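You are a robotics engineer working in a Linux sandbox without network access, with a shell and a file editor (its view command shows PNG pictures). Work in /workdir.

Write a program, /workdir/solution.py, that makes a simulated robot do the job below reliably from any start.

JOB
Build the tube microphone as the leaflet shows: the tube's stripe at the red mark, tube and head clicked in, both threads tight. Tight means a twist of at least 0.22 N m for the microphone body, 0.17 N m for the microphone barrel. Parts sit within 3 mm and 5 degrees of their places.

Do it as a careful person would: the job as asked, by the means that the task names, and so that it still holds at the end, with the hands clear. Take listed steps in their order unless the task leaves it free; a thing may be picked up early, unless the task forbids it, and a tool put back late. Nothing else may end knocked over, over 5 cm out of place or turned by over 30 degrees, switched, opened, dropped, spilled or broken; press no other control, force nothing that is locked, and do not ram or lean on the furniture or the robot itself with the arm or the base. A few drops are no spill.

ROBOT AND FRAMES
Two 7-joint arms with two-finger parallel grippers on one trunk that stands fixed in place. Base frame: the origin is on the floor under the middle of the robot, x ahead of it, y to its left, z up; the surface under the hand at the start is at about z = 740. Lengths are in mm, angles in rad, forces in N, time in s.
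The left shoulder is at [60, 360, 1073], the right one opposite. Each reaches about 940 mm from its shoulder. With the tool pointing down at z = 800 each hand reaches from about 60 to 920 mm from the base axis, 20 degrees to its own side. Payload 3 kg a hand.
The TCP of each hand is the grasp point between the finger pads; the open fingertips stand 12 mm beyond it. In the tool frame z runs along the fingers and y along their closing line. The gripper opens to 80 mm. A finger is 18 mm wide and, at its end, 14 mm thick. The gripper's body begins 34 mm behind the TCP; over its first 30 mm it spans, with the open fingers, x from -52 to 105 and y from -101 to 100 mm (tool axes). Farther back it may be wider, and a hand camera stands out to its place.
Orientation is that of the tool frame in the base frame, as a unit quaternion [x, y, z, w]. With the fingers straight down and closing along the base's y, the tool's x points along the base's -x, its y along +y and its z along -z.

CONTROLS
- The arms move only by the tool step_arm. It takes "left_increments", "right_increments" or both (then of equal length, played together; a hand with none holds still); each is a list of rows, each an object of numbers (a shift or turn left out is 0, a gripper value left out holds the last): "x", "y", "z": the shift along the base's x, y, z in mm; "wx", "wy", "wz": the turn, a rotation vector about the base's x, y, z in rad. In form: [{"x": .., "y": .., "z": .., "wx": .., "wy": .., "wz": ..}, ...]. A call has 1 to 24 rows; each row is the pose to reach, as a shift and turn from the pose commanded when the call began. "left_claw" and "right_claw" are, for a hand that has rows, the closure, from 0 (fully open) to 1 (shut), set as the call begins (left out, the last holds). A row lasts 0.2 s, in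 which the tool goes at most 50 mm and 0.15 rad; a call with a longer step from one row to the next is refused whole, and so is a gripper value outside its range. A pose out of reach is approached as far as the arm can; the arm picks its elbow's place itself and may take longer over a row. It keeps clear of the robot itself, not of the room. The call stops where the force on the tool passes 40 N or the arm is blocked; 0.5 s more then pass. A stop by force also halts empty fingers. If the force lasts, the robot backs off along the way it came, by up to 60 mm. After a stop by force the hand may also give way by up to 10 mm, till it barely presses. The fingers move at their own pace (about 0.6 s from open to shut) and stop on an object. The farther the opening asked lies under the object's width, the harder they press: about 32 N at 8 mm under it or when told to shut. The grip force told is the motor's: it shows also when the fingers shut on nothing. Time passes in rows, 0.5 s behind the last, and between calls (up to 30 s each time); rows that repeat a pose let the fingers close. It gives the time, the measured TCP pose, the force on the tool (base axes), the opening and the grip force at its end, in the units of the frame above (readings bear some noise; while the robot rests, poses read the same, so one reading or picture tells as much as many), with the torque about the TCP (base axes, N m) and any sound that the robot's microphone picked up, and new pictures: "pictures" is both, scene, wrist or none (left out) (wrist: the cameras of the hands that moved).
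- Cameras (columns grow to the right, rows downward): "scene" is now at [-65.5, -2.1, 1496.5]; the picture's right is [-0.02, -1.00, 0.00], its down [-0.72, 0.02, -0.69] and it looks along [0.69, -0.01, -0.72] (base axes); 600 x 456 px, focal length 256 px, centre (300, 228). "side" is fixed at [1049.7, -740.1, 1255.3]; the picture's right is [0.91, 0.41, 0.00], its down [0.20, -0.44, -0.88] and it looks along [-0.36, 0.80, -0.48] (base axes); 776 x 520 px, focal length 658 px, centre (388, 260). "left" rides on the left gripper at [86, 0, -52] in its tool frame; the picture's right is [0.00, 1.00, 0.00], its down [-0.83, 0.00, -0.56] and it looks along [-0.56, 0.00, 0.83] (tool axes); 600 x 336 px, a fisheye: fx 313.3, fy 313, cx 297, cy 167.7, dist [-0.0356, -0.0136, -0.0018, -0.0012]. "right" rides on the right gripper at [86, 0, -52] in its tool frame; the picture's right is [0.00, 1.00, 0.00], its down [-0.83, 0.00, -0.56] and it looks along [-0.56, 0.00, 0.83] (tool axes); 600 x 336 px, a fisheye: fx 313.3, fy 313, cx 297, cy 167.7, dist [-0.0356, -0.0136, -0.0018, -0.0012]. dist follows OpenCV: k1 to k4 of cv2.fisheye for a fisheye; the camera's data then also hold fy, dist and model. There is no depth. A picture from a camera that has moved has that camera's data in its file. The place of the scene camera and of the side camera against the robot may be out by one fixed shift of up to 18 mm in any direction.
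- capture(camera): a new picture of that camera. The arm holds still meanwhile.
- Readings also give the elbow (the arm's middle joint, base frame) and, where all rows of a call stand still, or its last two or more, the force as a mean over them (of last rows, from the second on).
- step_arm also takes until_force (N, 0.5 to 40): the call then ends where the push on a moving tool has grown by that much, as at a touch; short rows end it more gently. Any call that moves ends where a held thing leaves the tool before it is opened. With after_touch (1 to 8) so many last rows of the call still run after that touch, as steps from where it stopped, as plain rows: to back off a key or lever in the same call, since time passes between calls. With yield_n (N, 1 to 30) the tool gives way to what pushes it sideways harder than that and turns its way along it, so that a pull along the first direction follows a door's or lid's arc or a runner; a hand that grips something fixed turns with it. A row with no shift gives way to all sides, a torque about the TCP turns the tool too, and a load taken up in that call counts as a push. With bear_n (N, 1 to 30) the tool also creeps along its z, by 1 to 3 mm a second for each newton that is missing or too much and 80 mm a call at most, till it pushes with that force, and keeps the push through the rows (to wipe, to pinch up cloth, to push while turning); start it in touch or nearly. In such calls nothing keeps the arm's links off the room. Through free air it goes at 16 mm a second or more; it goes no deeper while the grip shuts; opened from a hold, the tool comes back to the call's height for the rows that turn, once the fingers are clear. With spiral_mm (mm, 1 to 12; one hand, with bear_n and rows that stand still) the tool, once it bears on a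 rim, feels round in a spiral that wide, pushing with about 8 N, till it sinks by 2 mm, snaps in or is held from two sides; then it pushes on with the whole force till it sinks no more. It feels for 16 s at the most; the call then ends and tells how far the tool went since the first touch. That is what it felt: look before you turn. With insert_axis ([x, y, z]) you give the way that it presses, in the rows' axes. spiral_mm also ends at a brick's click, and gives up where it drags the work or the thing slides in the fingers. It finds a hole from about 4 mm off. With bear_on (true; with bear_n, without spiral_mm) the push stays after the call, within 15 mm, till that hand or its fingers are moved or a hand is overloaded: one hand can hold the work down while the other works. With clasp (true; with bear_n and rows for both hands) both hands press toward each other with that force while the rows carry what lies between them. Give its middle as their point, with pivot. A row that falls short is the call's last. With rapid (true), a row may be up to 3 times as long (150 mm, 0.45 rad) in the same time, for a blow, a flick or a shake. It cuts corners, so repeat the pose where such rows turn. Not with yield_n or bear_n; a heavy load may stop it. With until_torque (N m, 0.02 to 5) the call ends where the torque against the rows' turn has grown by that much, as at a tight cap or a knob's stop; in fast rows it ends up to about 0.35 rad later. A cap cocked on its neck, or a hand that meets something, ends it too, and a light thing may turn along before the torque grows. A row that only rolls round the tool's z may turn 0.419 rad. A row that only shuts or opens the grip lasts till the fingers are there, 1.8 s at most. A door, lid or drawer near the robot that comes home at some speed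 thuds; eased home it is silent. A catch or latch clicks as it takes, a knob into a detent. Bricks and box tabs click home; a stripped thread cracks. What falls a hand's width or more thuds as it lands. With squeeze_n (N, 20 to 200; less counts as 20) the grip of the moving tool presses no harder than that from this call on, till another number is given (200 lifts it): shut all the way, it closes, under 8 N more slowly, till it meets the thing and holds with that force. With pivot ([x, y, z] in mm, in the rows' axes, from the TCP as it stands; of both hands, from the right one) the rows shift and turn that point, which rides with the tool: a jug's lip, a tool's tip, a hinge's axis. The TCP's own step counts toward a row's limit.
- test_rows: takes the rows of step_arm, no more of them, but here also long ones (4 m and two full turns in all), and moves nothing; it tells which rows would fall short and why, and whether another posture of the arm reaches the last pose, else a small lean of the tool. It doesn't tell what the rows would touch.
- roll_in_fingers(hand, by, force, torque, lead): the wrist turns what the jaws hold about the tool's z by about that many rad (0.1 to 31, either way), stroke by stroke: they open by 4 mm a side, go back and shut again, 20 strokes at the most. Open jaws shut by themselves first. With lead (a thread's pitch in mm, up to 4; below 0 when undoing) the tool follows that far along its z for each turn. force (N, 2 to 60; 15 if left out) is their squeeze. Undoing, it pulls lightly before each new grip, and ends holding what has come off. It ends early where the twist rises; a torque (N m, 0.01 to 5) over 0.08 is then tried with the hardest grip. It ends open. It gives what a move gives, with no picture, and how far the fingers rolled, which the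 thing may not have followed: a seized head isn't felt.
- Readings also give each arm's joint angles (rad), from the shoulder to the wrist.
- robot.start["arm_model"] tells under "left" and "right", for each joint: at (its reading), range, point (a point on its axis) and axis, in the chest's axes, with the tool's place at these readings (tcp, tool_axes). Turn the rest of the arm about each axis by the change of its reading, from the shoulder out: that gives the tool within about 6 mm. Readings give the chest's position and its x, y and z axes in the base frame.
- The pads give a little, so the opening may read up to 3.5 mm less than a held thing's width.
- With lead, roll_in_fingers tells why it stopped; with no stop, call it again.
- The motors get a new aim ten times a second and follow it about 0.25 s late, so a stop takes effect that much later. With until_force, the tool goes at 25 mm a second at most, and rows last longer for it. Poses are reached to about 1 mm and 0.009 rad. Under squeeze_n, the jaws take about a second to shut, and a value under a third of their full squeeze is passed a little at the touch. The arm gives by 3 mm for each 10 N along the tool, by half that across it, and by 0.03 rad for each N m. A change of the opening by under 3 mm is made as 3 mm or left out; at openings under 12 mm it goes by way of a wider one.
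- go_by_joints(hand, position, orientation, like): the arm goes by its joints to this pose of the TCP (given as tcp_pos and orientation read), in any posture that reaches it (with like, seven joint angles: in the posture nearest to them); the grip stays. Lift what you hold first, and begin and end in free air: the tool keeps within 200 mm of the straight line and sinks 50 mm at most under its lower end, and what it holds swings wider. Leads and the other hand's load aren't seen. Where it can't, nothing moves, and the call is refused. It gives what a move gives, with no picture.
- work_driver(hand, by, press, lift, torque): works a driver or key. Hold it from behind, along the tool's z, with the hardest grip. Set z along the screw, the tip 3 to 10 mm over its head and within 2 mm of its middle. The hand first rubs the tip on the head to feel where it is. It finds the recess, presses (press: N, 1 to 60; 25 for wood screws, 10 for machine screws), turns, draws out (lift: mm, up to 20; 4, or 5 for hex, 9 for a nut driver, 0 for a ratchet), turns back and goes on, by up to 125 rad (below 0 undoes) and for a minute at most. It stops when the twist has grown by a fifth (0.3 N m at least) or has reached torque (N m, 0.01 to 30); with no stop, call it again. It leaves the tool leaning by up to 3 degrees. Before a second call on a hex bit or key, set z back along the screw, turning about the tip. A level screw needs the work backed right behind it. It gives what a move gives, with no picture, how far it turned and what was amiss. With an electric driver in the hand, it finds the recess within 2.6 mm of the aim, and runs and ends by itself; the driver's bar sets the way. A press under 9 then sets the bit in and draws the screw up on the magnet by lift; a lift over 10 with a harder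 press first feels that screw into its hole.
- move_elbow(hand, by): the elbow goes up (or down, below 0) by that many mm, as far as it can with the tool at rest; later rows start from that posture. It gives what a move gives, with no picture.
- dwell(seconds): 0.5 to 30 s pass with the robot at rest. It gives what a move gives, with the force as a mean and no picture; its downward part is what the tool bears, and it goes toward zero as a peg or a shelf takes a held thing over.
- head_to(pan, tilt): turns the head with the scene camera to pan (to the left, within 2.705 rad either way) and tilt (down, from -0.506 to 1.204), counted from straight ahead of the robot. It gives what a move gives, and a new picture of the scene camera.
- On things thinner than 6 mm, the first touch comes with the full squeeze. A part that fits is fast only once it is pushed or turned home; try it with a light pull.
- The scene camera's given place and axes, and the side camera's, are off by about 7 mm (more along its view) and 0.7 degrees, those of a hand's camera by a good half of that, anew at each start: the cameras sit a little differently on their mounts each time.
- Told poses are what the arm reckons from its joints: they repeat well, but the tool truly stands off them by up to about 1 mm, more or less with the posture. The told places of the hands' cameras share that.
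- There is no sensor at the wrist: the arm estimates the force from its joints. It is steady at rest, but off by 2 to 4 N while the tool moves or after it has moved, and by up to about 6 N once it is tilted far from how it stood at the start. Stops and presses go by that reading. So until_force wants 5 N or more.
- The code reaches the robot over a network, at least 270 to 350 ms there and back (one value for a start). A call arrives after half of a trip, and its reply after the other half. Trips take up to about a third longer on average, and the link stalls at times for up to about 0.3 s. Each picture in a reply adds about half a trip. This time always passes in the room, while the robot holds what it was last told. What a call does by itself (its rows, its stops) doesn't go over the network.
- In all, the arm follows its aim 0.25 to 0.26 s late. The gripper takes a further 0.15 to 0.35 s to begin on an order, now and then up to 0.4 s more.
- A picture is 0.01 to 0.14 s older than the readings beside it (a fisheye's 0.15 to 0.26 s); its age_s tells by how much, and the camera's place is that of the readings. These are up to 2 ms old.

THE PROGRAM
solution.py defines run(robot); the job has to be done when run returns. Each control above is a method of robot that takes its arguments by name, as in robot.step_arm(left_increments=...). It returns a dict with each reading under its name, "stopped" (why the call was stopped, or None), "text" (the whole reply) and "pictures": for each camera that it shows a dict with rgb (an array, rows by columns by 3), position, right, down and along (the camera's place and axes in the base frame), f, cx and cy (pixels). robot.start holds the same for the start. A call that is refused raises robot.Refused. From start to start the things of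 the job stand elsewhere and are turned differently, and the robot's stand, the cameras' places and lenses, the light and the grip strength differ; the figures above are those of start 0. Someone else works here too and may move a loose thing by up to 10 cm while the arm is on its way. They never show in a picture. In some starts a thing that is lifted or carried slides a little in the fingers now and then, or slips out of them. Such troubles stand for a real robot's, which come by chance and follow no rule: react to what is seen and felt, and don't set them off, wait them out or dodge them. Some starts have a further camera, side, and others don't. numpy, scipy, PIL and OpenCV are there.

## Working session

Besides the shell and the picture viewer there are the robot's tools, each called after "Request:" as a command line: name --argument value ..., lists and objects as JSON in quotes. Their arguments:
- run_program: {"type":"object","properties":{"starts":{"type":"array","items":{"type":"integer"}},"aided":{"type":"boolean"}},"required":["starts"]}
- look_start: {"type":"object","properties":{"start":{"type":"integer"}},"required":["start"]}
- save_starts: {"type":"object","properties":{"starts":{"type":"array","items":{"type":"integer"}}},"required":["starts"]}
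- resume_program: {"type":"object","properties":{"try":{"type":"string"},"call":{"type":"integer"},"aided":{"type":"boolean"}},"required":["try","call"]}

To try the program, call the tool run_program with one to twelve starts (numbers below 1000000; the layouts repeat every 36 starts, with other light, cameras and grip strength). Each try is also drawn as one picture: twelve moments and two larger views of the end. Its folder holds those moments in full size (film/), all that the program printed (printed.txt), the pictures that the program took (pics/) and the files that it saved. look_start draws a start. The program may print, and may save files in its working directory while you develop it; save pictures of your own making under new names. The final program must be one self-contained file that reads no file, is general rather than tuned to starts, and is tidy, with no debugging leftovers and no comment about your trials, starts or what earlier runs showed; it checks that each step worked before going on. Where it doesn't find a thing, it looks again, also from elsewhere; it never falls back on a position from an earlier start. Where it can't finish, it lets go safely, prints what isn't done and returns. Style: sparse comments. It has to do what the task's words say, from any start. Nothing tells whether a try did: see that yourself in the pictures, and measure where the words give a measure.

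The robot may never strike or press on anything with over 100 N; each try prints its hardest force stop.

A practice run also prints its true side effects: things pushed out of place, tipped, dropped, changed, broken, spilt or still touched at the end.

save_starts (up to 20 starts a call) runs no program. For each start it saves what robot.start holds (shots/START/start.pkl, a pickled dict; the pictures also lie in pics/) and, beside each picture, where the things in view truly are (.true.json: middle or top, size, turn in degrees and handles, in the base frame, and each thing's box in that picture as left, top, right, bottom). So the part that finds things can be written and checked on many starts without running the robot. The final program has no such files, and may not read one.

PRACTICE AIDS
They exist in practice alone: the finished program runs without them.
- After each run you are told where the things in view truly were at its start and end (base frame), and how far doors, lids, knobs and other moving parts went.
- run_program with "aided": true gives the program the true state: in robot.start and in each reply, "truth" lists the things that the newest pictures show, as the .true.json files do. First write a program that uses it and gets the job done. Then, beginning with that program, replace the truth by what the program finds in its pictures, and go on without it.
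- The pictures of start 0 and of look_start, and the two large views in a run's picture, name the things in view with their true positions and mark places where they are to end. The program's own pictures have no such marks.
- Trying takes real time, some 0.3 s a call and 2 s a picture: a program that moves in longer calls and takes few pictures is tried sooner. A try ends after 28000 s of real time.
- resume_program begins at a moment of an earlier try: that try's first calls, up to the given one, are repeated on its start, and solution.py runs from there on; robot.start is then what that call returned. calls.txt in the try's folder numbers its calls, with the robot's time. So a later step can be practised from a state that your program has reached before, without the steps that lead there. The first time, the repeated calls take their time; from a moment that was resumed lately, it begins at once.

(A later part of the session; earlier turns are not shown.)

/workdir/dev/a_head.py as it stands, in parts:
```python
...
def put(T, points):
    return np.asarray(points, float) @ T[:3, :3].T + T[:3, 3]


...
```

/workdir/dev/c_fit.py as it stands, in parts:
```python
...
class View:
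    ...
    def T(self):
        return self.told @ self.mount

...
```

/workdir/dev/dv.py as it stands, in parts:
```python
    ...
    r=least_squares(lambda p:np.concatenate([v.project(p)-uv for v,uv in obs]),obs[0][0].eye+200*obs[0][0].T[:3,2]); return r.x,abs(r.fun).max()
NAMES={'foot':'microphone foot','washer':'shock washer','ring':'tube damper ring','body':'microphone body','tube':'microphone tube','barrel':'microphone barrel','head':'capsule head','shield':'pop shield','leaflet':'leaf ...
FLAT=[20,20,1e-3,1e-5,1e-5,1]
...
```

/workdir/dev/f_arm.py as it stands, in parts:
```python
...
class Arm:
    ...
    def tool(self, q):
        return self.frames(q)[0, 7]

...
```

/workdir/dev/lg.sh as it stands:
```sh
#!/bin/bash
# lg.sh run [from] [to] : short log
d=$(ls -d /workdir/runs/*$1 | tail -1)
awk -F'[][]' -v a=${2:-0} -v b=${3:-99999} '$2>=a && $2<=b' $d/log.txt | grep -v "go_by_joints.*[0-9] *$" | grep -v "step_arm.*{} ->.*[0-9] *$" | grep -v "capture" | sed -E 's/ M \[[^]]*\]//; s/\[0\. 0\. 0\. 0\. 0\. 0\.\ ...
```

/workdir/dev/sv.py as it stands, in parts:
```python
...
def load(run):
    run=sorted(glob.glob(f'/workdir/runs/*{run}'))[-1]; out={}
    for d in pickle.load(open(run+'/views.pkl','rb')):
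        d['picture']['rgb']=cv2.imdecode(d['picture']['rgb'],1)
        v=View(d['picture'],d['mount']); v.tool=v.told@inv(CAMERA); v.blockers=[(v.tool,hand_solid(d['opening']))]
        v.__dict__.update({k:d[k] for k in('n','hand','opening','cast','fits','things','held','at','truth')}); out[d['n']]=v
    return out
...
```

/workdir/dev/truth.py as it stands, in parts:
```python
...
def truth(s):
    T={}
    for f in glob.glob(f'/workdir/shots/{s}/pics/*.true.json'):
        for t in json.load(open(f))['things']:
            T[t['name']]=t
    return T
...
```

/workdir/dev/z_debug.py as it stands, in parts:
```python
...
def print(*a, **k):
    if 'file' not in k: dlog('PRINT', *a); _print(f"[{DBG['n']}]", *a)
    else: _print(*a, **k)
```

```bash
cd /workdir/dev; f(){ awk -F'[][]' -v a=$2 -v b=$3 '$2>=a && $2<=b' ../runs/022_start$1/log.txt | grep -v "choose\|capture" | sed -E 's/\[0\. 0\. 0\. 0\. 0\. 0\.\] //; s/ M \[[^]]*\]//; s/ +/ /g' | cut -c1-${W:-200}; }; f 148 146 218 | grep -v "settle\|genexpr"; echo; f 150 122 158 | grep -v "genexpr"; sed -n 130,136p ../runs/022_start150/calls.txt | cut -c1-400
```

```text
[146] t389 step_arm left [ 0. 56.62 56.52 0. 0. 0. ] {} -> [570. 177.8 895.1] F [-0.4 -1.9 -0.4] w 79.9 0.1 
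[146] hand_over left 
[147] t392 go_by_joints right {} -> [571. 93.8 850.3] F [ 1.1 -1.7 -2.3] w 24.3 31.4 
[148] fit tube watch 0.33 at [573.26 125.18 833.77] moved [ 2.72 -1.15 -1.94] [ 0. 0.48 -0. ]
[149] t395 go_by_joints right {} -> [570.6 94.1 849.9] F [ 0.7 -0.6 -1.7] w 24.3 31.4 
[150] fit tube watch 0.35 at [573.91 125.72 832.29] moved [ 2.63 -1.79 -1.18] [0. 1.56 0. ]
[151] t398 go_by_joints right {} -> [570.7 93.4 849. ] F [-0.1 -0.7 -1.8] w 24.3 31.1 
[152] fit tube watch 0.45 at [572.8 124.9 829.92] moved [ 1.25 -1.32 -0.55] [ 0. 0.18 -0. ]
[153] t400 go_by_joints right {} -> [570.9 93.6 849.3] F [ 1.6 0.5 -1.4] w 24.3 31.5 
[154] fit tube watch 0.46 at [570.94 124.35 829.37] moved [ 1.02 0.48 -0.76] [ 0. 0.38 -0. ]
[154] PRINT Trouble with the tube: there is no room to turn the right wrist.
[154] PRINT Trouble with the tube: there is no room to turn the right wrist.
[154] PRINT Trouble with the tube: there is no room to turn the right wrist.
[155] t403 go_by_joints right {} -> [ 570.3 93.6 1149.7] F [ 1.4 0.3 -2.3] w 24.3 31.6 
[156] t406 go_by_joints right {} -> [ 590.7 -240.4 982.8] F [ 1.9 1.2 -1.3] w 23.2 35.2 
[157] t408 go_by_joints right {} -> [ 399.8 -520.4 1179.6] F [ 2.3 0.9 -0.4] w 23.2 35.1 
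[158] t409 go_by_joints right {} -> [ 400.5 -519.9 1129.6] F [2.4 1.7 0.1] w 23.2 34.5 
[159] t411 go_by_joints left {} -> [569.3 177.5 995.4] F [-1.1 0. -0.8] w 79.9 0.0 
[160] t413 go_by_joints left {} -> [522.2 270.5 908.8] F [ 0.3 -1.3 -1.8] w 79.9 0.1 
[161] t415 go_by_joints left {} -> [ 491. 335.5 1130. ] F [ 0.7 0.2 -2. ] w 79.9 0.0 
[162] t416 go_by_joints left {} -> [ 490.4 335.6 1079.4] F [ 0.8 -0.2 0.1] w 79.9 0.0 
[164] t419 go_by_joints left {} -> [ 490.3 38.4 1080.4] F [ 0.9 1. -1.7] w 79.9 0.1 
[166] t423 go_by_joints left {} -> [596.6 37. 995.7] F [-1.2 1.1 1.4] w 79.9 0.1 
[167] t426 go_by_joints left {} -> [ 685.1 39.4 1070.5] F [-0.8 0.4 -0.6] w 79.9 0.0 
[169] t429 go_by_joints left {} -> [ 685.2 336.2 1070.1] F [0.1 0.1 1.4] w 79.9 0.1 
[171] t434 go_by_joints left {} -> [ 567.1 450.3 1097.6] F [-0.7 0.5 -0.6] w 79.9 0.1 
[172] t436 go_by_joints left {} -> [ 400.3 519.4 1129.3] F [ 0.8 -0.1 0.3] w 79.9 0.1 
[173] t437 go_by_joints right {} -> [ 399.2 -519.9 1180.1] F [ 1.4 0.6 -2.1] w 23.2 34.4 
[174] t439 go_by_joints right {} -> [ 471. -393. 1073.4] F [ 1.3 0.6 -0.7] w 23.2 35.0 
[175] t441 go_by_joints right {} -> [ 463.3 -226.5 982.6] F [ 2. -0.2 0.8] w 23.2 35.4 
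[175] PRINT Trouble with the tube: go_by_joints was refused: it found no way there; nothing moved.
[176] t445 go_by_joints right {} -> [ 521.2 -144.8 913.3] F [ 0.9 0. -0.8] w 23.2 34.9 
[177] t447 go_by_joints right {} -> [ 570.1 -100. 860.3] F [ 0.9 -0.9 -0.8] w 23.2 34.7 
[178] t449 step_arm left {'left_claw': 0.39} -> [ 400.2 520.5 1130.6] F [-0.9 -0.2 -0.7] w 48.9 0.1 
[180] t452 go_by_joints left {} -> [563.7 305.8 947.4] F [-1.2 2. 1.7] w 48.9 0.0 
[181] t455 go_by_joints left {} -> [570.3 -23.8 993.3] F [ 0.1 -0.4 0.2] w 48.9 0.2 
[182] t456 go_by_joints left {} -> [569.8 -24.1 893.6] F [-0.1 -0.2 0.3] w 48.9 0.1 
[183] t460 go_by_joints right {} -> [ 570.2 -100.3 859.9] F [ 2. -0.1 -1.9] w 23.2 35.3 
[184] fit tube watch 0.35 at [573.58 -74.04 834.9 ] moved [ 1.43 -0.01 -2.29] [-0. 0.15 0. ]
[185] t462 go_by_joints right {} -> [570. -99.5 859.9] F [ 0.9 0.5 -0.8] w 23.2 35.0 
[186] fit tube watch 0.48 at [567.61 -72.88 836.19] moved [-5.02 -2.09 -2.93] [-0. -2.45 0. ]
[187] t464 go_by_joints right {} -> [569.7 -99.6 859.5] F [ 2.6 0.6 -2. ] w 23.2 34.9 
[188] fit tube watch 0.36 at [572.54 -74.85 832.53] moved [ 0.57 -1.38 -1.97] [0. 0.02 0. ]
[189] t467 go_by_joints right {} -> [ 569.7 -100.3 859.2] F [ 2. -0.1 -0.1] w 23.2 35.1 
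[190] fit tube watch 0.37 at [569.63 -75.6 831.93] moved [-0.94 0.08 -1.77] [ 0. -0.48 0. ]
[191] t470 go_by_joints right {} -> [ 569.9 -100. 859.6] F [ 1.3 0.2 -0.9] w 23.2 34.8 
[192] fit tube watch 0.38 at [566.97 -75.06 833.16] moved [-0.34 2.06 -2.17] [-0. -0.5 0. ]
[193] t472 go_by_joints right {} -> [ 569.7 -100. 859.4] F [ 0.9 0.6 -0.4] w 23.2 34.8 
[194] fit tube watch 0.40 at [564.94 -74.4 832.87] moved [ 2.07 1.47 -1.62] [0. 1. 0.]
[195] t475 go_by_joints right {} -> [ 569.3 -100. 859.1] F [ 2.1 0.7 -2.9] w 23.2 35.1 
[196] fit tube watch 0.28 at [564.56 -73.01 833.71] moved [ 2.74 0.06 -1.47] [0. 0.23 0. ]
[197] t477 go_by_joints right {} -> [569.4 -99.7 859.4] F [-0.4 -0.2 -0.9] w 23.2 35.2 
[198] fit tube watch 0.38 at [566.65 -71.69 837.54] moved [ 3.65 -0.06 -3.3 ] [-0. 0.99 -0. ]
[199] t480 go_by_joints right {} -> [569.5 -99.9 859.3] F [ 1.3 0. -0.7] w 23.0 34.4 
[200] fit tube watch 0.45 at [569.65 -70.81 837.63] moved [ 3.68 -0.97 -2.67] [-0. 1.39 0. ]
[200] stripe 69.5 0.49 [(71, 0.93), (61, 0.62), (121, 0.48), (125, 0.44), (258, 0.41), (246, 0.5), (282, 0.77), (292, 0.33), (324, 0.68)]
[201] t482 go_by_joints left {} -> [570.3 -22.8 944. ] F [-0.7 -0.9 -1.2] w 48.9 0.0 
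[202] t484 go_by_joints left {} -> [580.5 314.5 954.2] F [-0.9 -0.4 0.7] w 48.9 0.0 
[203] t486 go_by_joints left {} -> [ 399.6 519.7 1179.9] F [ 1.1 2. -1.1] w 48.9 0.1 
[204] t488 go_by_joints left {} -> [ 399.9 519.9 1130.2] F [0. 0.6 0.8] w 48.9 0.0 
[205] t489 go_by_joints right {} -> [ 569.8 -100.4 909.2] F [ 1.5 0.3 -1.9] w 23.0 34.6 
[206] t492 go_by_joints right {} -> [641.6 -92.8 846.1] F [-0.8 0.7 -1.6] w 23.0 34.5 
[207] t494 go_by_joints right {} -> [ 703.9 -26.2 1003.6] F [ 1.8 0.4 -2. ] w 22.7 33.3 
[208] t496 go_by_joints right {} -> [703.6 -26. 903. ] F [ 1.5 1.1 -0.7] w 22.7 33.1 
[209] fit group sight_work 0.90 at [720.64 -1.07 739.53] moved [ 1.68 0.14 -0.07] [-0. -0. -0.33]
[210] t498 step_arm right [ 1.81 0.9 -17.39 -0. -0. -0.01] {} -> [705.3 -25.8 885.9] F [0.1 0.9 1.1] w 22.7 33.4 
[211] fit group sight_work 0.87 at [720.62 -1.07 739.41] moved [-0.02 -0. -0.11] [-0. -0. 0.01]
[212] t500 step_arm right [-0.14 0.19 -7.49 -0. -0. 0. ] {} -> [705.2 -24.4 878.7] F [ 1. -1.5 0.6] w 22.7 33.4 
[213] fit group sight_work 0.86 at [720.38 -1.06 739.27] moved [-0.24 0.01 -0.14] [-0. -0. -0.05]
[214] t502 step_arm right [-0.7 -1.78 -6.26 0.08 -0.07 0. ] {} -> [704.6 -26.9 872.2] F [ 0.7 0.9 -1. ] w 22.7 33.5 
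[215] t504 step_arm right [ 0. 0. -21. 0. 0. 0.] {'until_force': 7} -> [706.2 -25.7 867.7] F [ 1.4 -0.3 1.2] w 13.5 0.3 stopped in row 5 (right hand): the held thing left the tool; 
[215] PRINT Trouble with the tube: the tube has slipped out of the fingers.
[216] t506 step_arm right [-3.54 -4.21 49.7 0. 0. 0. ] {} -> [702.2 -30.4 916.2] F [ 1.8 0.9 -1.3] w 13.5 0.0 
[217] t507 go_by_joints right {} -> [704. -27.2 927.7] F [ 1.1 -0.5 -0.4] w 13.5 0.0 
[218] fit group sight_work 0.87 at [720.96 -1.05 739.02] moved [ 0.58 0.01 -0.25] [-0. 0. 0.01]
[218] fit tube stands_at 0.10 at [704.18 -27.31 819.83] moved [-0.11 0.09 -0.18] [ 0. -0.01 -0. ]
[218] stands_at tube inf TRUE tube [565.0, -201.0, 756.0] yaw -69.0 tilt 96 z [733.0, 779.0]

[122] t342 go_by_joints left {} -> [ 400.5 520.1 1180.1] F [ 0.8 0.5 -1.7] w 43.2 0.1 
[123] t344 go_by_joints left {} -> [566.1 302.2 937.8] F [-0.8 1.2 -0.3] w 43.2 0.1 
[124] t346 go_by_joints left {} -> [510.3 -44.3 916.3] F [-1.5 0.3 -0.4] w 43.2 0.1 
[125] fit tube watch 0.73 at [ 510.46 -128.08 832.51] moved [ 0.32 -0.91 -0.13] [ 0. -0.66 0. ]
[126] t348 step_arm left [ 0.85 -22.68 -20.7 0.01 -0. -0. ] {} -> [510.8 -67. 895.6] F [ 0.6 0.8 -1.1] w 43.2 0.0 
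[127] fit tube watch 0.74 at [ 510.12 -128.79 832.4 ] moved [ 0.9 -0.57 -0.56] [-0. -1.24 0. ]
[128] t350 step_arm left [ 0.34 -1.19 0.06 0.01 0. 0. ] {} -> [511. -68.1 895.5] F [-0.3 0.6 -1. ] w 43.2 0.1 
[129] t351 step_arm left [ -0.09 -17.27 -18.08 0. 0. 0. ] {} -> [510.9 -85. 877. ] F [0.3 0.3 0.5] w 43.2 0.1 
[130] t353 step_arm left [ -0.09 -17.27 -18.08 0. 0. 0. ] {'until_force': 12} -> [ 511.3 -103. 859.4] F [-0.5 0.5 0. ] w 43.2 0.1 
[131] t355 step_arm left {'left_claw': 0.81} -> [ 510.9 -103. 859.5] F [-1.4 1.1 0.4] w 25.6 36.1 
[132] t357 step_arm right {'right_claw': 0.0} -> [ 509.9 -121.1 838.4] F [0.2 0.5 1. ] w 80.0 0.1 
[133] t358 step_arm right [ 0.14 -56.64 56.5 0. 0. 0. ] {} -> [ 510. -177.6 895.7] F [ 0.8 0.8 -0.4] w 80.0 0.1 
[133] hand_over right 
[133] PRINT Trouble with the tube: go_by_joints was refused: it found no way there; nothing moved.
[133] PRINT Trouble with the tube: go_by_joints was refused: it found no way there; nothing moved.
[133] PRINT Trouble with the tube: go_by_joints was refused: it found no way there; nothing moved.
[134] t363 go_by_joints left {} -> [598.7 274.4 947.9] F [-0.2 0.9 -0.4] w 25.6 36.2 
[135] t365 go_by_joints left {} -> [ 400.5 519.8 1179.9] F [ 0.9 0.7 -0.5] w 25.6 36.5 
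[136] t367 go_by_joints left {} -> [ 399.8 519.6 1129.7] F [0. 1.1 0.4] w 25.6 36.0 
[137] t369 go_by_joints right {} -> [ 498. -293.4 860.9] F [-0.8 2.2 -0.8] w 80.0 0.1 
[138] t372 go_by_joints right {} -> [ 490. -335.8 1130.3] F [1.4 2.8 0.5] w 80.0 0.0 
[139] t373 go_by_joints right {} -> [ 490.4 -335.9 1080.3] F [-0.3 2.9 0.6] w 80.0 0.0 
[141] t376 go_by_joints right {} -> [ 489.9 -39.2 1079.8] F [-0.3 1.8 0.8] w 80.0 0.1 
[143] t380 go_by_joints right {} -> [596. -37.7 995.5] F [-0.6 2.9 0.6] w 80.0 0.1 
[144] t383 go_by_joints right {} -> [ 685.2 -38.9 1070.4] F [-0.8 0.7 0.8] w 80.0 0.1 
[146] t385 go_by_joints right {} -> [ 684.9 -336.2 1070.3] F [-0.9 2.3 0. ] w 80.0 0.0 
[148] t390 go_by_joints right {} -> [ 564.7 -452. 1097.9] F [0.2 2.5 0.8] w 80.0 0.0 
[149] t392 go_by_joints right {} -> [ 400.1 -520. 1129.8] F [0.8 2.3 0.3] w 80.0 0.1 
[150] t394 go_by_joints left {} -> [ 400.3 520.1 1180.2] F [-0.2 0.9 -1.5] w 25.6 35.7 
[151] t396 go_by_joints left {} -> [ 456.6 396.6 1045.7] F [ 0.5 0.5 -1. ] w 25.6 35.6 
[152] t398 go_by_joints left {} -> [428.3 236.7 945.1] F [ 0.1 1.2 -0.7] w 25.6 36.5 
[152] PRINT Trouble with the tube: go_by_joints was refused: it found no way there; nothing moved.
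[153] t402 go_by_joints left {} -> [467.4 145.6 881.9] F [-1. -0.5 -1.2] w 25.6 36.2 
[154] t404 go_by_joints left {} -> [510.2 100.3 860.8] F [0. 0.1 1.3] w 25.6 35.5 
[155] t406 step_arm right {'right_claw': 0.39} -> [ 400.1 -519.8 1130. ] F [-0.6 2.2 0.5] w 48.8 0.2 
[157] t408 go_by_joints right {} -> [ 549.2 -314.2 917.5] F [-1.4 1.2 1.2] w 48.8 0.1 
[158] t411 go_by_joints right {} -> [509.5 27.6 899.7] F [-1.3 1.5 2.2] w 48.8 0.0 
130 353.1 s step_arm
131 354.7 s step_arm
132 356.9 s step_arm
133 358.5 s step_arm
134 362.8 s go_by_joints
135 365.1 s go_by_joints
136 367.1 s go_by_joints
```

```bash
cd /workdir/dev; W=200 ./lg.sh 022_start148 112 147 | grep -v choose; python3 - <<'EOF'
exec(open('/workdir/dev/sv.py').read().split("if __name__")[0])
V=load('022_start148'); print([(n,v.hand) for n,v in V.items() if 115<n<216])
EOF
```

```text
[112] fit group sight_work 0.86 at [720.32 -1.01 739.6 ] moved [-1.01 -0.2 -0.01] [-0. -0. -0.15]
[112] fit body stands_at 0.71 at [703.83 -27.11 772.41] moved [-0.52 -0.47 -0.19] [ 0.23 -0.18 0. ]
[112] stands_at body -0.2 TRUE body [703.0, -27.0, 797.0] yaw 29.0 tilt 0 z [773.0, 821.0]
[112] fit body find_mark 0.71 at [703.82 -27.14 772.44] moved [-0.01 -0.03 0.03] [ 0. -0. -0.]
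[112] fit body find_mark 0.79 at [703.83 -27.17 772.59] moved [ 0.01 -0.03 0.14] [-0. -0. -0.24]
[112] DONE body
[112] CHECKPOINT tube
[115] t335 step_arm left {'left_claw': 0.39} -> [ 399.8 519.9 1129.9] F [ 0.1 0.1 -1.2] w 49.4 0.1 
[118] best tube q 0.55 [759.54 245.48 757.95] hd 76 tilt 96
[118] spot tube True [759.54 245.48 757.95] hd 76 tilt 96
[121] best tube q 0.46 [759.89 245.23 758.27] hd 76 tilt 96
[121] spot tube True [759.78 245.22 758.05] hd 76 tilt 96
[125] t353 step_arm left [ -0.7 -2.68 -24.85 0. 0. 0. ] {'until_force': 12} -> [761.8 253. 757.4] F [0.5 0.1 0.9] w 49.4 0.1 
[126] t355 step_arm left {'left_claw': 0.74} -> [761.8 253. 757.6] F [0.7 0. 1. ] w 31.6 35.7 
[132] t368 step_arm right {'right_claw': 0.46} -> [ 400.2 -519.9 1129.8] F [1.2 1.4 0.2] w 42.4 0.0 
[133] fit tube <genexpr> 0.24 at [569.99 126.28 832. ] moved [ 0.9 -0.02 0.9 ] [-0. -0. 0.]
[133] fit tube <genexpr> 0.38 at [569.91 125.37 830.62] moved [ 1.24 -0.09 2.52] [ 0. 13.42 -0. ]
[138] fit tube watch 0.44 at [569.14 124.76 827.79] moved [ 1.57 -0.77 2.43] [-0. -0.19 0. ]
[140] fit tube watch 0.65 at [571.09 124.91 829.12] moved [0.74 1.18 1.38] [-0. 1.13 0. ]
[143] t383 step_arm right [ 0.03 21.54 -12.69 0. 0. 0. ] {'until_force': 12} -> [571. 93.3 849. ] F [ 2.4 -1.1 -1.2] w 42.4 0.2 
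[144] t385 step_arm right {'right_claw': 0.81} -> [570.9 93.2 849.1] F [ 1.2 -1. -1.3] w 24.3 31.2 
[145] t387 step_arm left {'left_claw': 0.0} -> [569.9 121. 838.9] F [-0.5 -2. -0.1] w 79.9 0.1 
[146] hand_over left 
[(118, 'left'), (121, 'left'), (133, 'left'), (138, 'right'), (140, 'right'), (148, 'left'), (150, 'left'), (152, 'left'), (154, 'left'), (163, 'left'), (165, 'left'), (168, 'left'), (170, 'left'), (179, 'right'), (184, 'left'), (186, 'left'), (188, 'left'), (190, 'left'), (192, 'left'), (194, 'left'), (196, 'left'), (198, 'left'), (200, 'left'), (209, 'right'), (211, 'right'), (213, 'right')]
```

```bash
cd /workdir/dev; python3 sv.py r022_start148 c4 s1.6 b150,90,450,336 133 138 140 148 179 184 192 213; python3 - <<'EOF'
exec(open('/workdir/dev/sv.py').read().split("if __name__")[0])
V=load('022_start148')
for n in (133,138,140,148,150,184,192,209,213):
    v=V[n]; t=v.truth['microphone tube']; h=list(v.held)[0]; T=v.at[h]@v.held[h][1]
    print(n,t['centre'],t['tilt'],'believed',put(T,22*Z),np.degrees(np.arccos(T[2,2])).round())
EOF
```

```text
133 [570.0, 102.0, 834.0] 84 believed [569.98 110.73 848.85] 45.0
138 [570.0, 102.0, 834.0] 84 believed [569.89 106.64 842.16] 58.0
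140 [570.0, 102.0, 834.0] 84 believed [569.89 106.64 842.16] 58.0
148 [579.0, 110.0, 848.0] 52 believed [571.31 106.81 842.1 ] 59.0
150 [580.0, 107.0, 842.0] 66 believed [570.97 107.11 841.72] 59.0
184 [579.0, -85.0, 853.0] 40 believed [572.28 -88.36 848.47] 45.0
192 [563.0, -95.0, 843.0] 66 believed [568.62 -90.03 846.23] 45.0
209 [696.0, -35.0, 888.0] 24 believed [702.18 -28.23 886.55] 0.0
213 [697.0, -33.0, 863.0] 25 believed [703.75 -26.4  861.39] 0.0
```

View /tmp/a.png

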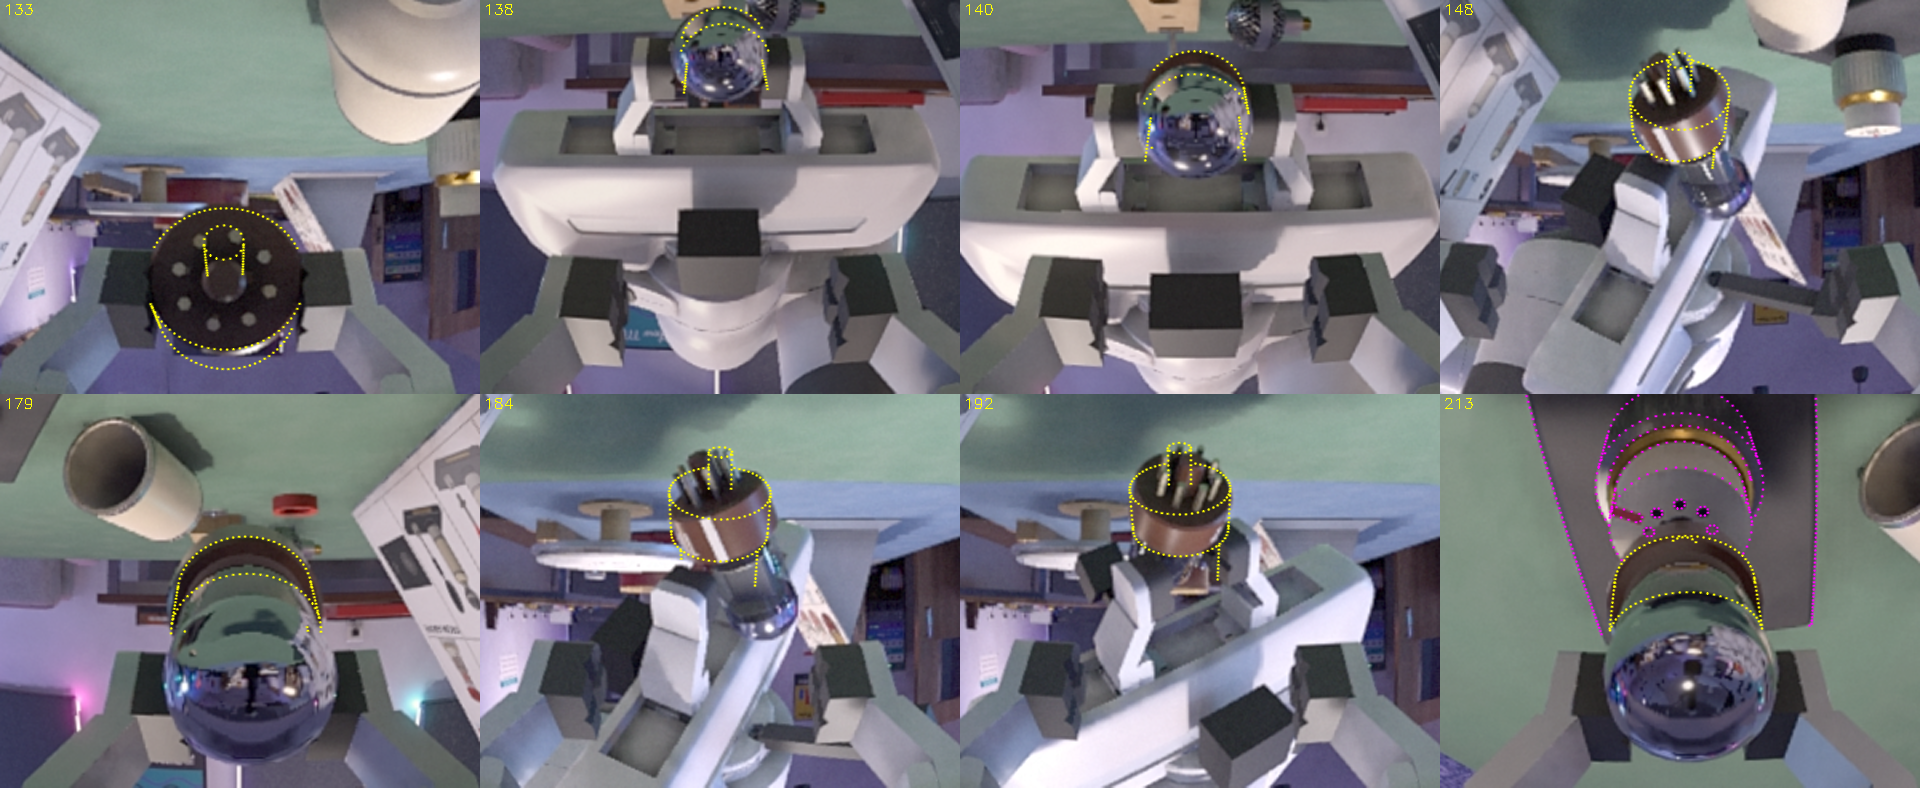

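```bash
cd /workdir/dev; W=220 ./lg.sh 022_start150 335 419 | grep -v choose; echo;  W=220 ./lg.sh 022_start151 380 425 | grep -v choose;  echo; W=220 ./lg.sh 022_start152 535 573 | grep -v choose
```

```text
[335] t779 step_arm right {'right_claw': 0.68} -> [ 399.7 -519.8 1130.2] F [-1.4 1.5 1.4] w 25.6 0.0 
[338] fit shield sight 0.48 at [ 709.8 -381.96 741.99] moved [-1.05 0.25 -0. ] [ 0.01 -0.01 0.62]
[341] fit shield sight 0.54 at [ 709.83 -382.12 741.99] moved [ 0.03 -0.15 -0. ] [-0.07 0. -0.68]
[345] t793 step_arm right [ 0.02 0. -25. 0. 0. 0. ] {'until_force': 12} -> [ 710.1 -381.9 953.5] F [-0.3 2.6 2.4] w 25.6 0.2 
[346] t795 step_arm right {'right_claw': 1.0} -> [ 710.1 -381.9 953.2] F [-0.2 2.6 2.5] w 10.0 36.2 
[352] fit shield <genexpr> 0.50 at [646.06 152.45 807.47] moved [-0.05 0.05 0.31] [0. 0. 0.]
[352] fit shield <genexpr> 0.64 at [647.61 152.47 805.19] moved [ 1.5 -0.03 2.6 ] [-0. 1.21 -0. ]
[352] fit group sight_work 0.65 at [644.74 99.75 739.11] moved [ 0.84 -0.37 -0.1 ] [-0. -0. -0.19]
[354] fit shield <genexpr> 0.63 at [645.8 152.21 788.37] moved [-0.02 -0.03 0.5 ] [0. 0. 0.]
[354] fit shield <genexpr> 0.67 at [650.59 152.04 788.25] moved [ 4.78 -0.02 0.51] [-0. 1.64 0. ]
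[354] fit group sight_work 0.60 at [645.05 99.52 739.08] moved [ 0.31 -0.23 -0.04] [-0. -0. -0.32]
[356] fit shield <genexpr> 0.60 at [646.88 152.3 781.02] moved [0. 0. 0.56] [-0. 0. 0.]
[356] fit shield <genexpr> 0.59 at [646.86 152.29 780.12] moved [0. 0.01 1.47] [-0. 0.02 0. ]
[356] fit group sight_work 0.63 at [644.6 99.58 739.06] moved [-0.46 0.06 -0.02] [-0. -0. -0.14]
[358] t814 step_arm right [ 0. 0. -25. 0. 0. 0.] {'until_force': 7} -> [650.4 152.1 989.8] F [0.2 0.8 1. ] w 10.0 36.2 stopped in row 6 (right hand): felt; 
[358] height right shield 14.8
[359] t831 step_arm right {'bear_n': 10, 'spiral_mm': 3, 'insert_axis': [0, 0, -1]} -> [650.8 149.5 989.6] F [0.9 2.4 7.2] w 10.0 35.4 the right tool went since the first touch: [0.5, -2.5, -0.4]
[359] height right shield 14.5
[361] PRINT Trouble with the shield: the shield doesn't go on.
[364] fit shield <genexpr> 0.59 at [647.4 151.92 807.32] moved [-0.87 0.01 -0.05] [-0. -0. -0.]
[364] fit shield <genexpr> 0.66 at [645.21 152.02 807.83] moved [ 1.31 0.02 -0.6 ] [-0. 0.79 -0. ]
[364] fit group sight_work 0.74 at [644.26 99.9 738.8 ] moved [-0.34 0.33 -0.26] [-0. -0. 0.6]
[366] fit shield <genexpr> 0.61 at [646.39 152.04 788.8 ] moved [-0.16 0. -0.12] [-0. 0. -0.]
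[366] fit shield <genexpr> 0.61 at [648.59 151.96 788.07] moved [-2.34 0. 0.66] [-0. -0.78 -0. ]
[366] fit group sight_work 0.73 at [644.3 99.73 738.61] moved [ 0.04 -0.17 -0.19] [-0. -0. 0.01]
[368] fit shield <genexpr> 0.65 at [645.58 152.18 781.6 ] moved [0.28 0.02 0.22] [-0. 0. -0.]
[368] fit shield <genexpr> 0.66 at [647.35 152.11 781.38] moved [-1.49 0.02 0.47] [-0. -0.56 -0. ]
[368] fit group sight_work 0.71 at [644.9 99.6 738.62] moved [ 0.6 -0.12 0.02] [ 0. -0. 0.17]
[370] t850 step_arm right [ 0. 0. -25. 0. 0. 0.] {'until_force': 7} -> [642.8 152. 989.3] F [-1.3 1.4 2.8] w 10.0 36.0 stopped in row 6 (right hand): felt; 
[370] height right shield 15.5
[371] t868 step_arm right {'bear_n': 10, 'spiral_mm': 3, 'insert_axis': [0, 0, -1]} -> [643.1 149.3 989.1] F [0.9 3.9 7.3] w 10.0 35.9 the right tool went since the first touch: [0.4, -2.9, -0.3]
[371] height right shield 15.3
[373] PRINT Trouble with the shield: the shield doesn't go on.
[375] fit shield <genexpr> 0.55 at [647.09 152. 806.53] moved [-0.08 0.05 -0.2 ] [-0. 0. -0.]
[375] fit shield <genexpr> 0.54 at [646.67 152.01 806.84] moved [ 0.33 0.05 -0.53] [-0. 0.13 -0. ]
[375] fit group sight_work 0.76 at [644.29 100.04 738.46] moved [-0.61 0.44 -0.16] [-0. -0. 0.19]
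[377] fit shield <genexpr> 0.60 at [644.33 151.79 789.43] moved [-0.1 -0.02 -0.24] [-0. -0. -0.]
[377] fit shield <genexpr> 0.56 at [645.66 151.74 788.96] moved [-1.42 -0.02 0.25] [-0. -0.52 -0. ]
[377] fit group sight_work 0.72 at [644.28 99.64 738.24] moved [-0.01 -0.4 -0.22] [-0. -0. -0.07]
[379] fit shield <genexpr> 0.61 at [646.94 152.18 781.31] moved [ 0.03 -0.02 -0.24] [-0. -0. -0.]
[379] fit shield <genexpr> 0.62 at [648.29 152.13 780.4 ] moved [-1.3 -0.03 0.7 ] [-0. -0.53 -0. ]
[379] fit group sight_work 0.69 at [644.55 99.61 738.12] moved [ 0.26 -0.03 -0.12] [-0. -0. 0.04]
[381] t882 step_arm right [ 0. 0. -25. 0. 0. 0.] {'until_force': 7} -> [642.4 152.4 989.1] F [-0.5 1.4 2.5] w 10.0 36.0 stopped in row 5 (right hand): felt; 
[381] height right shield 16.1
[382] t899 step_arm right {'bear_n': 10, 'spiral_mm': 3, 'insert_axis': [0, 0, -1]} -> [642.7 149.7 988.8] F [-0.6 2.7 7.7] w 10.0 35.7 the right tool went since the first touch: [0.7, -2.4, -0.3]
[382] height right shield 15.8
[384] PRINT Trouble with the shield: the shield doesn't go on.
[407] fit shield <genexpr> 0.62 at [645.16 151.76 805.52] moved [ 0.62 -0.02 0.36] [-0. 0. -0.]
[407] fit shield <genexpr> 0.61 at [645.11 151.76 805.34] moved [ 0.68 -0.02 0.53] [-0. 0.02 -0. ]
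[407] fit group sight_work 0.75 at [644.54 99.59 737.93] moved [ 0.21 -0.01 -0.19] [-0. -0. 0.34]
[409] fit shield <genexpr> 0.59 at [646.17 151.49 788.18] moved [-0.14 0. -0.04] [-0. -0. -0.]
[409] fit shield <genexpr> 0.58 at [646.19 151.49 788.43] moved [-0.17 0. -0.29] [-0. 0.01 -0. ]
[409] fit group sight_work 0.72 at [644.49 99.81 737.84] moved [-0.05 0.22 -0.1 ] [-0. -0. -0.06]
[411] fit shield <genexpr> 0.61 at [646.07 151.99 780.75] moved [ 0. -0. -0.01] [-0. -0. -0.]
[411] fit shield <genexpr> 0.61 at [646.04 151.99 781.02] moved [ 0.03 0. -0.28] [-0. 0. -0.]
[411] fit group sight_work 0.69 at [644.54 99.73 737.82] moved [ 0.05 -0.07 -0.02] [-0. -0. 0.01]
[413] t956 step_arm right [ 0. 0. -25. 0. 0. 0.] {'until_force': 7} -> [642.8 152.3 971.8] F [-2.3 2.1 -0.1] w 10.0 36.0 
[413] height right shield -1.6
[413] height right shield -1.6
[414] t958 step_arm right [ 0. 0. -8. 0. 0. 0.] {'until_force': 10} -> [642.6 152.5 971.4] F [-1.5 1.5 0.2] w 10.0 35.9 stopped in row 5 (right hand): felt; 
[415] t959 step_arm right {'right_claw': 0.68} -> [643.5 152.5 971.2] F [-0.9 1. 0.1] w 26.0 0.0 
[417] fit group sight_work 0.76 at [644.67 99.55 737.63] moved [ 0.13 -0.18 -0.19] [-0. -0. -0.03]
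[417] fit shield stands_at 0.78 at [646.66 151.77 756.12] moved [ 0.21 -0.25 -1.51] [-0.11 0.32 0. ]
[417] stands_at shield -1.5 TRUE shield [647.0, 153.0, 871.0] yaw 88.0 tilt 0 z [761.0, 981.0]
[417] DONE shield
[419] PRINT The microphone is built.
[419] PRINT calls 419 real 1295

[381] fit shield sight 0.58 at [589.49 431.22 742. ] moved [-1.51 -0.12 -0.01] [-0.05 -0. 0.45]
[384] fit shield sight 0.63 at [590.39 431.46 742. ] moved [ 0.9 0.24 -0. ] [0.03 0. 0.11]
[388] t897 step_arm left [ -0.02 -0.01 -25. 0. 0. 0. ] {'until_force': 12} -> [589.6 431.8 953.5] F [ 2.9 1.3 -1.1] w 26.0 0.0 
[389] t899 step_arm left {'left_claw': 1.0} -> [590. 431.9 953.9] F [ 2.4 0.3 -0.3] w 10.1 28.8 
[394] fit shield <genexpr> 0.52 at [704.91 -43.99 805.66] moved [ 0.11 -0.02 0.63] [-0. 0. -0.]
[394] fit shield <genexpr> 0.63 at [704.96 -43.48 804.05] moved [ 0.62 -0.01 2.23] [-0. 0.59 -0. ]
[394] fit group sight_work 0.78 at [653. -39.46 738.82] moved [-0.05 1.22 -0.13] [0. 0. 0.19]
[396] fit shield <genexpr> 0.50 at [705.23 -44.98 789.29] moved [ 0.21 -0.04 0.42] [-0. 0. -0.]
[396] fit shield <genexpr> 0.62 at [705.47 -42.76 787.45] moved [ 2.44 -0. 2.27] [-0. 1.17 -0. ]
[396] fit group sight_work 0.73 at [652.83 -40.75 738.97] moved [-0.17 -1.29 0.15] [-0. -0. -0.59]
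[398] fit shield <genexpr> 0.65 at [706.13 -46.69 781.9 ] moved [-0.19 -0.03 0.48] [ 0. 0. -0.]
[398] fit shield <genexpr> 0.66 at [706.11 -46.83 781.48] moved [-0.32 -0.04 0.9 ] [-0. 0.04 -0. ]
[398] fit group sight_work 0.70 at [652.82 -40.89 739.1 ] moved [-0.01 -0.13 0.13] [-0. -0. -0.02]
[400] t918 step_arm left [ 0. 0. -25. 0. 0. 0.] {'until_force': 7} -> [704.6 -43.6 990.8] F [ 1. 0.9 -2.1] w 10.1 28.8 stopped in row 6 (left hand): felt; 
[400] height left shield 16.4
[401] t935 step_arm left {'bear_n': 10, 'spiral_mm': 3, 'insert_axis': [0, 0, -1]} -> [704.7 -41.2 990.2] F [ 1.4 -0.9 6.2] w 10.1 28.7 the left tool went since the first touch: [0.0, 2.4, -0.5] 
[401] height left shield 15.8
[403] PRINT Trouble with the shield: the shield doesn't go on.
[405] fit shield <genexpr> 0.60 at [706.14 -46.66 807.68] moved [-0.24 -0.02 0.21] [-0. -0. -0.]
[405] fit shield <genexpr> 0.59 at [705.91 -48.76 807.89] moved [-2.36 -0.04 0.05] [-0. -0.56 -0. ]
[405] fit group sight_work 0.78 at [652.73 -40.45 739.25] moved [-0.09 0.43 0.15] [ 0. -0. 0.13]
[407] fit shield <genexpr> 0.63 at [705.13 -45.99 788.98] moved [-0.12 -0.01 0.07] [-0. -0. -0.]
[407] fit shield <genexpr> 0.60 at [704.93 -47.78 789.54] moved [-1.94 -0.02 -0.45] [-0. -0.47 -0. ]
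[407] fit group sight_work 0.71 at [652.66 -40.35 739.33] moved [-0.06 0.11 0.08] [-0. -0. -0.13]
[409] fit shield <genexpr> 0.51 at [703.55 -44.71 782.49] moved [-0.31 -0.03 -0.11] [ 0. -0. -0.]
[409] fit shield <genexpr> 0.49 at [703.52 -45.12 782.65] moved [-0.72 -0.02 -0.27] [ 0. -0.15 -0. ]
[409] fit group sight_work 0.68 at [653.13 -40.41 739.42] moved [ 0.47 -0.06 0.09] [-0. -0. -0.25]
[411] t949 step_arm left [ 0. 0. -25. 0. 0. 0.] {'until_force': 7} -> [704.8 -43.3 990.3] F [ 1. -0.6 -2.1] w 10.1 29.0 stopped in row 6 (left hand): felt; 
[411] height left shield 15.7
[412] t967 step_arm left {'bear_n': 10, 'spiral_mm': 3, 'insert_axis': [0, 0, -1]} -> [704.4 -40.6 989.5] F [0.8 0.3 7.5] w 10.1 28.9 the left tool went since the first touch: [-0.5, 2.7, -0.5] 
[412] height left shield 14.9
[414] PRINT Trouble with the shield: the shield doesn't go on.
[416] fit shield <genexpr> 0.58 at [706.28 -45.19 807.88] moved [ 0.02 -0.02 -0.09] [ 0. -0. -0.]
[416] fit shield <genexpr> 0.57 at [706.09 -47.13 808.52] moved [-1.94 -0.02 -0.7 ] [ 0. -0.57 -0. ]
[416] fit group sight_work 0.75 at [652.94 -40.11 739.46] moved [-0.2 0.3 0.04] [ 0. -0. 0.15]
[418] fit shield <genexpr> 0.61 at [704.47 -46.84 789.53] moved [ 0.02 0.01 -0.09] [-0. -0. -0.]
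[418] fit shield <genexpr> 0.61 at [704.22 -49.25 789.7 ] moved [-2.41 -0. -0.2 ] [-0. -0.72 -0. ]
[418] fit group sight_work 0.69 at [652.8 -40.21 739.46] moved [-0.13 -0.1 0. ] [-0. -0. -0.09]
[420] fit shield <genexpr> 0.61 at [705.55 -44.86 782.33] moved [ 0.05 0.01 -0.03] [-0. -0. -0.]
[420] fit shield <genexpr> 0.61 at [705.5 -45.37 782.51] moved [-0.47 0.01 -0.19] [-0. -0.2 -0. ]
[420] fit group sight_work 0.67 at [653.07 -40.69 739.53] moved [ 0.27 -0.47 0.07] [-0. -0. -0.08]
[422] t981 step_arm left [ 0. 0. -25. 0. 0. 0.] {'until_force': 7} -> [704.4 -43.6 989.9] F [ 0.8 1.7 -1.2] w 10.1 28.4 stopped in row 6 (left hand): felt; 
[422] height left shield 15.3
[423] t999 step_arm left {'bear_n': 10, 'spiral_mm': 3, 'insert_axis': [0, 0, -1]} -> [704.9 -41. 989.4] F [-1.2 -0.3 5.1] w 10.1 29.0 the left tool went since the first touch: [0.3, 2.5, -0.6] 
[423] height left shield 14.9
[425] PRINT Trouble with the shield: the shield doesn't go on.

[537] fit shield sight 0.64 at [ 710.62 -581.44 742. ] moved [ 0.38 -0.11 -0.01] [0.06 0.05 0.02]
[541] t1168 step_arm right [ 0. 0.04 -25. 0. 0. 0. ] {'until_force': 12} -> [ 710.9 -582.3 953.1] F [-2. -0.6 -0.7] w 26.2 0.1 
[542] t1170 step_arm right {'right_claw': 1.0} -> [ 710.9 -582.3 953.3] F [-2. -0.7 -0.6] w 10.0 33.1 
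[550] fit shield <genexpr> 0.56 at [469.28 -81.96 806.34] moved [2.17 0.02 1.37] [-0. 0. -0.]
[550] fit shield <genexpr> 0.59 at [467.44 -83.82 807.86] moved [ 4.78 0.02 -0.16] [-0. 1.42 -0. ]
[550] fit group sight_work 0.72 at [ 506.95 -118.79 739.41] moved [-0.39 -1.46 0.03] [-0. 0. 0.17]
[552] fit shield <genexpr> 0.58 at [469.3 -82.18 788.59] moved [ 0.39 -0. 0.69] [-0. 0. -0.]
[552] fit shield <genexpr> 0.58 at [469.03 -82.47 788.02] moved [ 0.79 -0.01 1.26] [-0. 0.53 -0. ]
[552] fit group sight_work 0.68 at [ 507.07 -118.63 739.43] moved [0.12 0.16 0.02] [-0. 0. -0.03]
[554] fit shield <genexpr> 0.59 at [468.93 -82.36 782.36] moved [-0.06 -0. 0.15] [-0. 0. -0.]
[554] fit shield <genexpr> 0.61 at [467.76 -83.53 784.64] moved [ 1.61 -0. -2.12] [-0. 1.25 -0. ]
[554] fit group sight_work 0.68 at [ 506.99 -118.79 739.56] moved [-0.07 -0.16 0.13] [-0. 0. -0.02]
[556] t1196 step_arm right [ 0. 0. -25. 0. 0. 0.] {'until_force': 7} -> [472.2 -79.9 989.8] F [-0.8 -0.8 -0.6] w 10.0 32.9 stopped in row 5 (right hand): felt; 
[556] height right shield 16.3
[557] t1213 step_arm right {'bear_n': 10, 'spiral_mm': 3, 'insert_axis': [0, 0, -1]} -> [473. -81.4 989.3] F [-1.5 0.9 6.6] w 10.0 33.0 the right tool went since the first touch: [0.7, -1.9, -0.4]
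[557] height right shield 15.8
[559] PRINT Trouble with the shield: the shield doesn't go on.
[561] fit shield <genexpr> 0.43 at [470.42 -81.82 806.8 ] moved [0.25 0.07 0.78] [-0. -0. -0.]
[561] fit shield <genexpr> 0.43 at [470.78 -81.44 806.14] moved [-0.28 0.08 1.44] [-0. -0.3 0. ]
[561] fit group sight_work 0.70 at [ 507.24 -118.81 739.56] moved [ 0.24 -0.02 -0. ] [-0. 0. 0.01]
[563] fit shield <genexpr> 0.54 at [469.68 -82.01 789.27] moved [-0.05 0.01 0.25] [-0. 0. -0.]
[563] fit shield <genexpr> 0.56 at [469.47 -82.18 788.89] moved [0.21 0.03 0.63] [-0. 0.36 -0. ]
[563] fit group sight_work 0.70 at [ 507.11 -118.58 739.53] moved [-0.13 0.23 -0.03] [-0. 0. 0.06]
[565] fit shield <genexpr> 0.55 at [469.45 -82.41 783.27] moved [ 0.16 -0.03 -0.17] [-0. 0. -0.]
[565] fit shield <genexpr> 0.57 at [467.95 -83.89 787.02] moved [ 2.26 0.02 -3.93] [-0. 1.38 -0. ]
[565] fit group sight_work 0.66 at [ 507.31 -118.77 739.59] moved [ 0.2 -0.19 0.06] [-0. 0. 0.05]
[567] t1227 step_arm right [ 0. 0. -25. 0. 0. 0.] {'until_force': 7} -> [472.4 -79.9 971.9] F [-1.7 -0.9 -1.7] w 10.0 33.4 
[567] height right shield -2.3
[567] height right shield -2.3
[568] t1229 step_arm right [ 0. 0. -8. 0. 0. 0.] {'until_force': 10} -> [472.9 -79.5 971.6] F [-1.3 -0.9 -1.1] w 10.0 32.8 stopped in row 5 (right hand): felt; 
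[569] t1231 step_arm right {'right_claw': 0.68} -> [472.9 -79.5 971.6] F [-1.5 -0.5 -1.8] w 26.0 0.2 
[571] fit group sight_work 0.69 at [ 507.02 -118.67 739.55] moved [-0.29 0.1 -0.04] [-0. 0. -0.04]
[571] fit shield stands_at 0.75 at [469.52 -81.53 756.88] moved [-0.02 0.37 -2.67] [-0.13 0.2 -0. ]
[571] stands_at shield -2.7 TRUE shield [469.0, -82.0, 871.0] yaw -45.0 tilt 0 z [761.0, 981.0]
[571] DONE shield
[573] PRINT The microphone is built.
[573] PRINT calls 573 real 1617
```

```bash
cd /workdir/dev; python3 sv.py r022_start151 c3 s1.1 394 398 409 r022_start150 356 379 411; python3 - <<'EOF'
exec(open('/workdir/dev/sv.py').read().split("if __name__")[0])
for r,ns in (('151',(394,396,398,405,409,420)),('150',(352,356,368,379,411)),('152',(554,565))):
  V=load('022_start'+r)
  for n in ns:
    v=V[n]; t=v.truth['pop shield']; h=list(v.held)[0]; f=[f for f in v.fits if f[0]=='shield']
    print(r,n,t['centre'],t['yaw'],t['tilt'],'fits',*[(put(x[1],110*Z),np.degrees(np.arccos(x[1][2,2])).round(1)) for x in f], 'tcp',v.tool[:3,3], np.degrees(np.arccos(-v.tool[2,2])).round(1),'foot',v.truth['microphone foot']['centre'],v.truth['microphone foot']['yaw'])
EOF
```

```text
151 394 [705.0, -45.0, 916.0] -5.0 0 fits (array([705.19, -44.29, 915.66]), np.float64(0.2)) (array([705.14, -44.9 , 914.04]), np.float64(0.7)) tcp [ 705.47  -44.69 1018.28] 0.2 foot [653.0, -41.0, 762.0] -6.0
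151 396 [705.0, -46.0, 900.0] -5.0 0 fits (array([705.43, -45.2 , 899.29]), np.float64(0.2)) (array([705.47, -45.22, 897.42]), np.float64(1.3)) tcp [ 705.65  -45.73 1002.34] 0.2 foot [653.0, -41.0, 762.0] -6.0
151 398 [705.0, -47.0, 895.0] -6.0 2 fits (array([705.75, -46.29, 891.89]), np.float64(0.3)) (array([705.72, -46.5 , 891.48]), np.float64(0.3)) tcp [705.64 -43.87 997.27] 1.4 foot [653.0, -41.0, 762.0] -6.0
151 405 [705.0, -47.0, 921.0] -6.0 2 fits (array([705.95, -46.41, 917.68]), np.float64(0.2)) (array([705.83, -47.45, 917.88]), np.float64(0.7)) tcp [ 706.08  -43.9  1023.26] 1.3 foot [653.0, -41.0, 762.0] -6.0
151 409 [703.0, -46.0, 896.0] -6.0 1 fits (array([704.36, -45.36, 892.48]), np.float64(0.5)) (array([704.36, -45.49, 892.65]), np.float64(0.5)) tcp [705.53 -43.29 998.02] 1.0 foot [653.0, -41.0, 762.0] -6.0
151 420 [705.0, -46.0, 896.0] -6.0 2 fits (array([705.59, -45.25, 892.33]), np.float64(0.2)) (array([705.58, -45.39, 892.51]), np.float64(0.0)) tcp [706.04 -43.02 997.67] 1.0 foot [653.0, -41.0, 762.0] -6.0
150 352 [646.0, 153.0, 918.0] -92.0 0 fits (array([645.91, 152.4 , 917.47]), np.float64(0.1)) (array([645.14, 152.51, 915.16]), np.float64(1.3)) tcp [ 645.82  152.41 1019.78] 0.1 foot [645.0, 101.0, 762.0] 88.0
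150 356 [648.0, 153.0, 895.0] -93.0 2 fits (array([647.16, 152.22, 891.02]), np.float64(0.1)) (array([647.09, 152.22, 890.12]), np.float64(0.1)) tcp [650.49 151.96 996.66] 1.4 foot [645.0, 101.0, 762.0] 88.0
150 368 [647.0, 153.0, 896.0] 88.0 2 fits (array([646.01, 152.27, 891.6 ]), np.float64(0.2)) (array([646.71, 152.24, 891.38]), np.float64(0.3)) tcp [642.61 152.52 997.29] 1.0 foot [645.0, 101.0, 762.0] 88.0
150 379 [647.0, 153.0, 896.0] 88.0 2 fits (array([646.63, 152.32, 891.31]), np.float64(0.2)) (array([646.96, 152.3 , 890.39]), np.float64(0.7)) tcp [642.37 152.6  996.29] 1.4 foot [645.0, 101.0, 762.0] 88.0
150 411 [647.0, 153.0, 896.0] 88.0 2 fits (array([646.18, 152.17, 890.75]), np.float64(0.1)) (array([646.15, 152.18, 891.02]), np.float64(0.1)) tcp [642.78 152.49 996.06] 1.2 foot [645.0, 101.0, 762.0] 88.0
152 554 [470.0, -81.0, 895.0] -45.0 0 fits (array([469.07, -81.9 , 892.36]), np.float64(0.2)) (array([469.58, -81.37, 894.61]), np.float64(1.5)) tcp [470.97 -79.7  996.57] 0.2 foot [506.0, -119.0, 762.0] 135.0
152 565 [470.0, -82.0, 898.0] -44.0 0 fits (array([469.26, -82.48, 893.27]), np.float64(0.1)) (array([469.61, -82.06, 896.99]), np.float64(1.3)) tcp [471.1  -80.55 998.34] 0.1 foot [506.0, -119.0, 762.0] 135.0
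```

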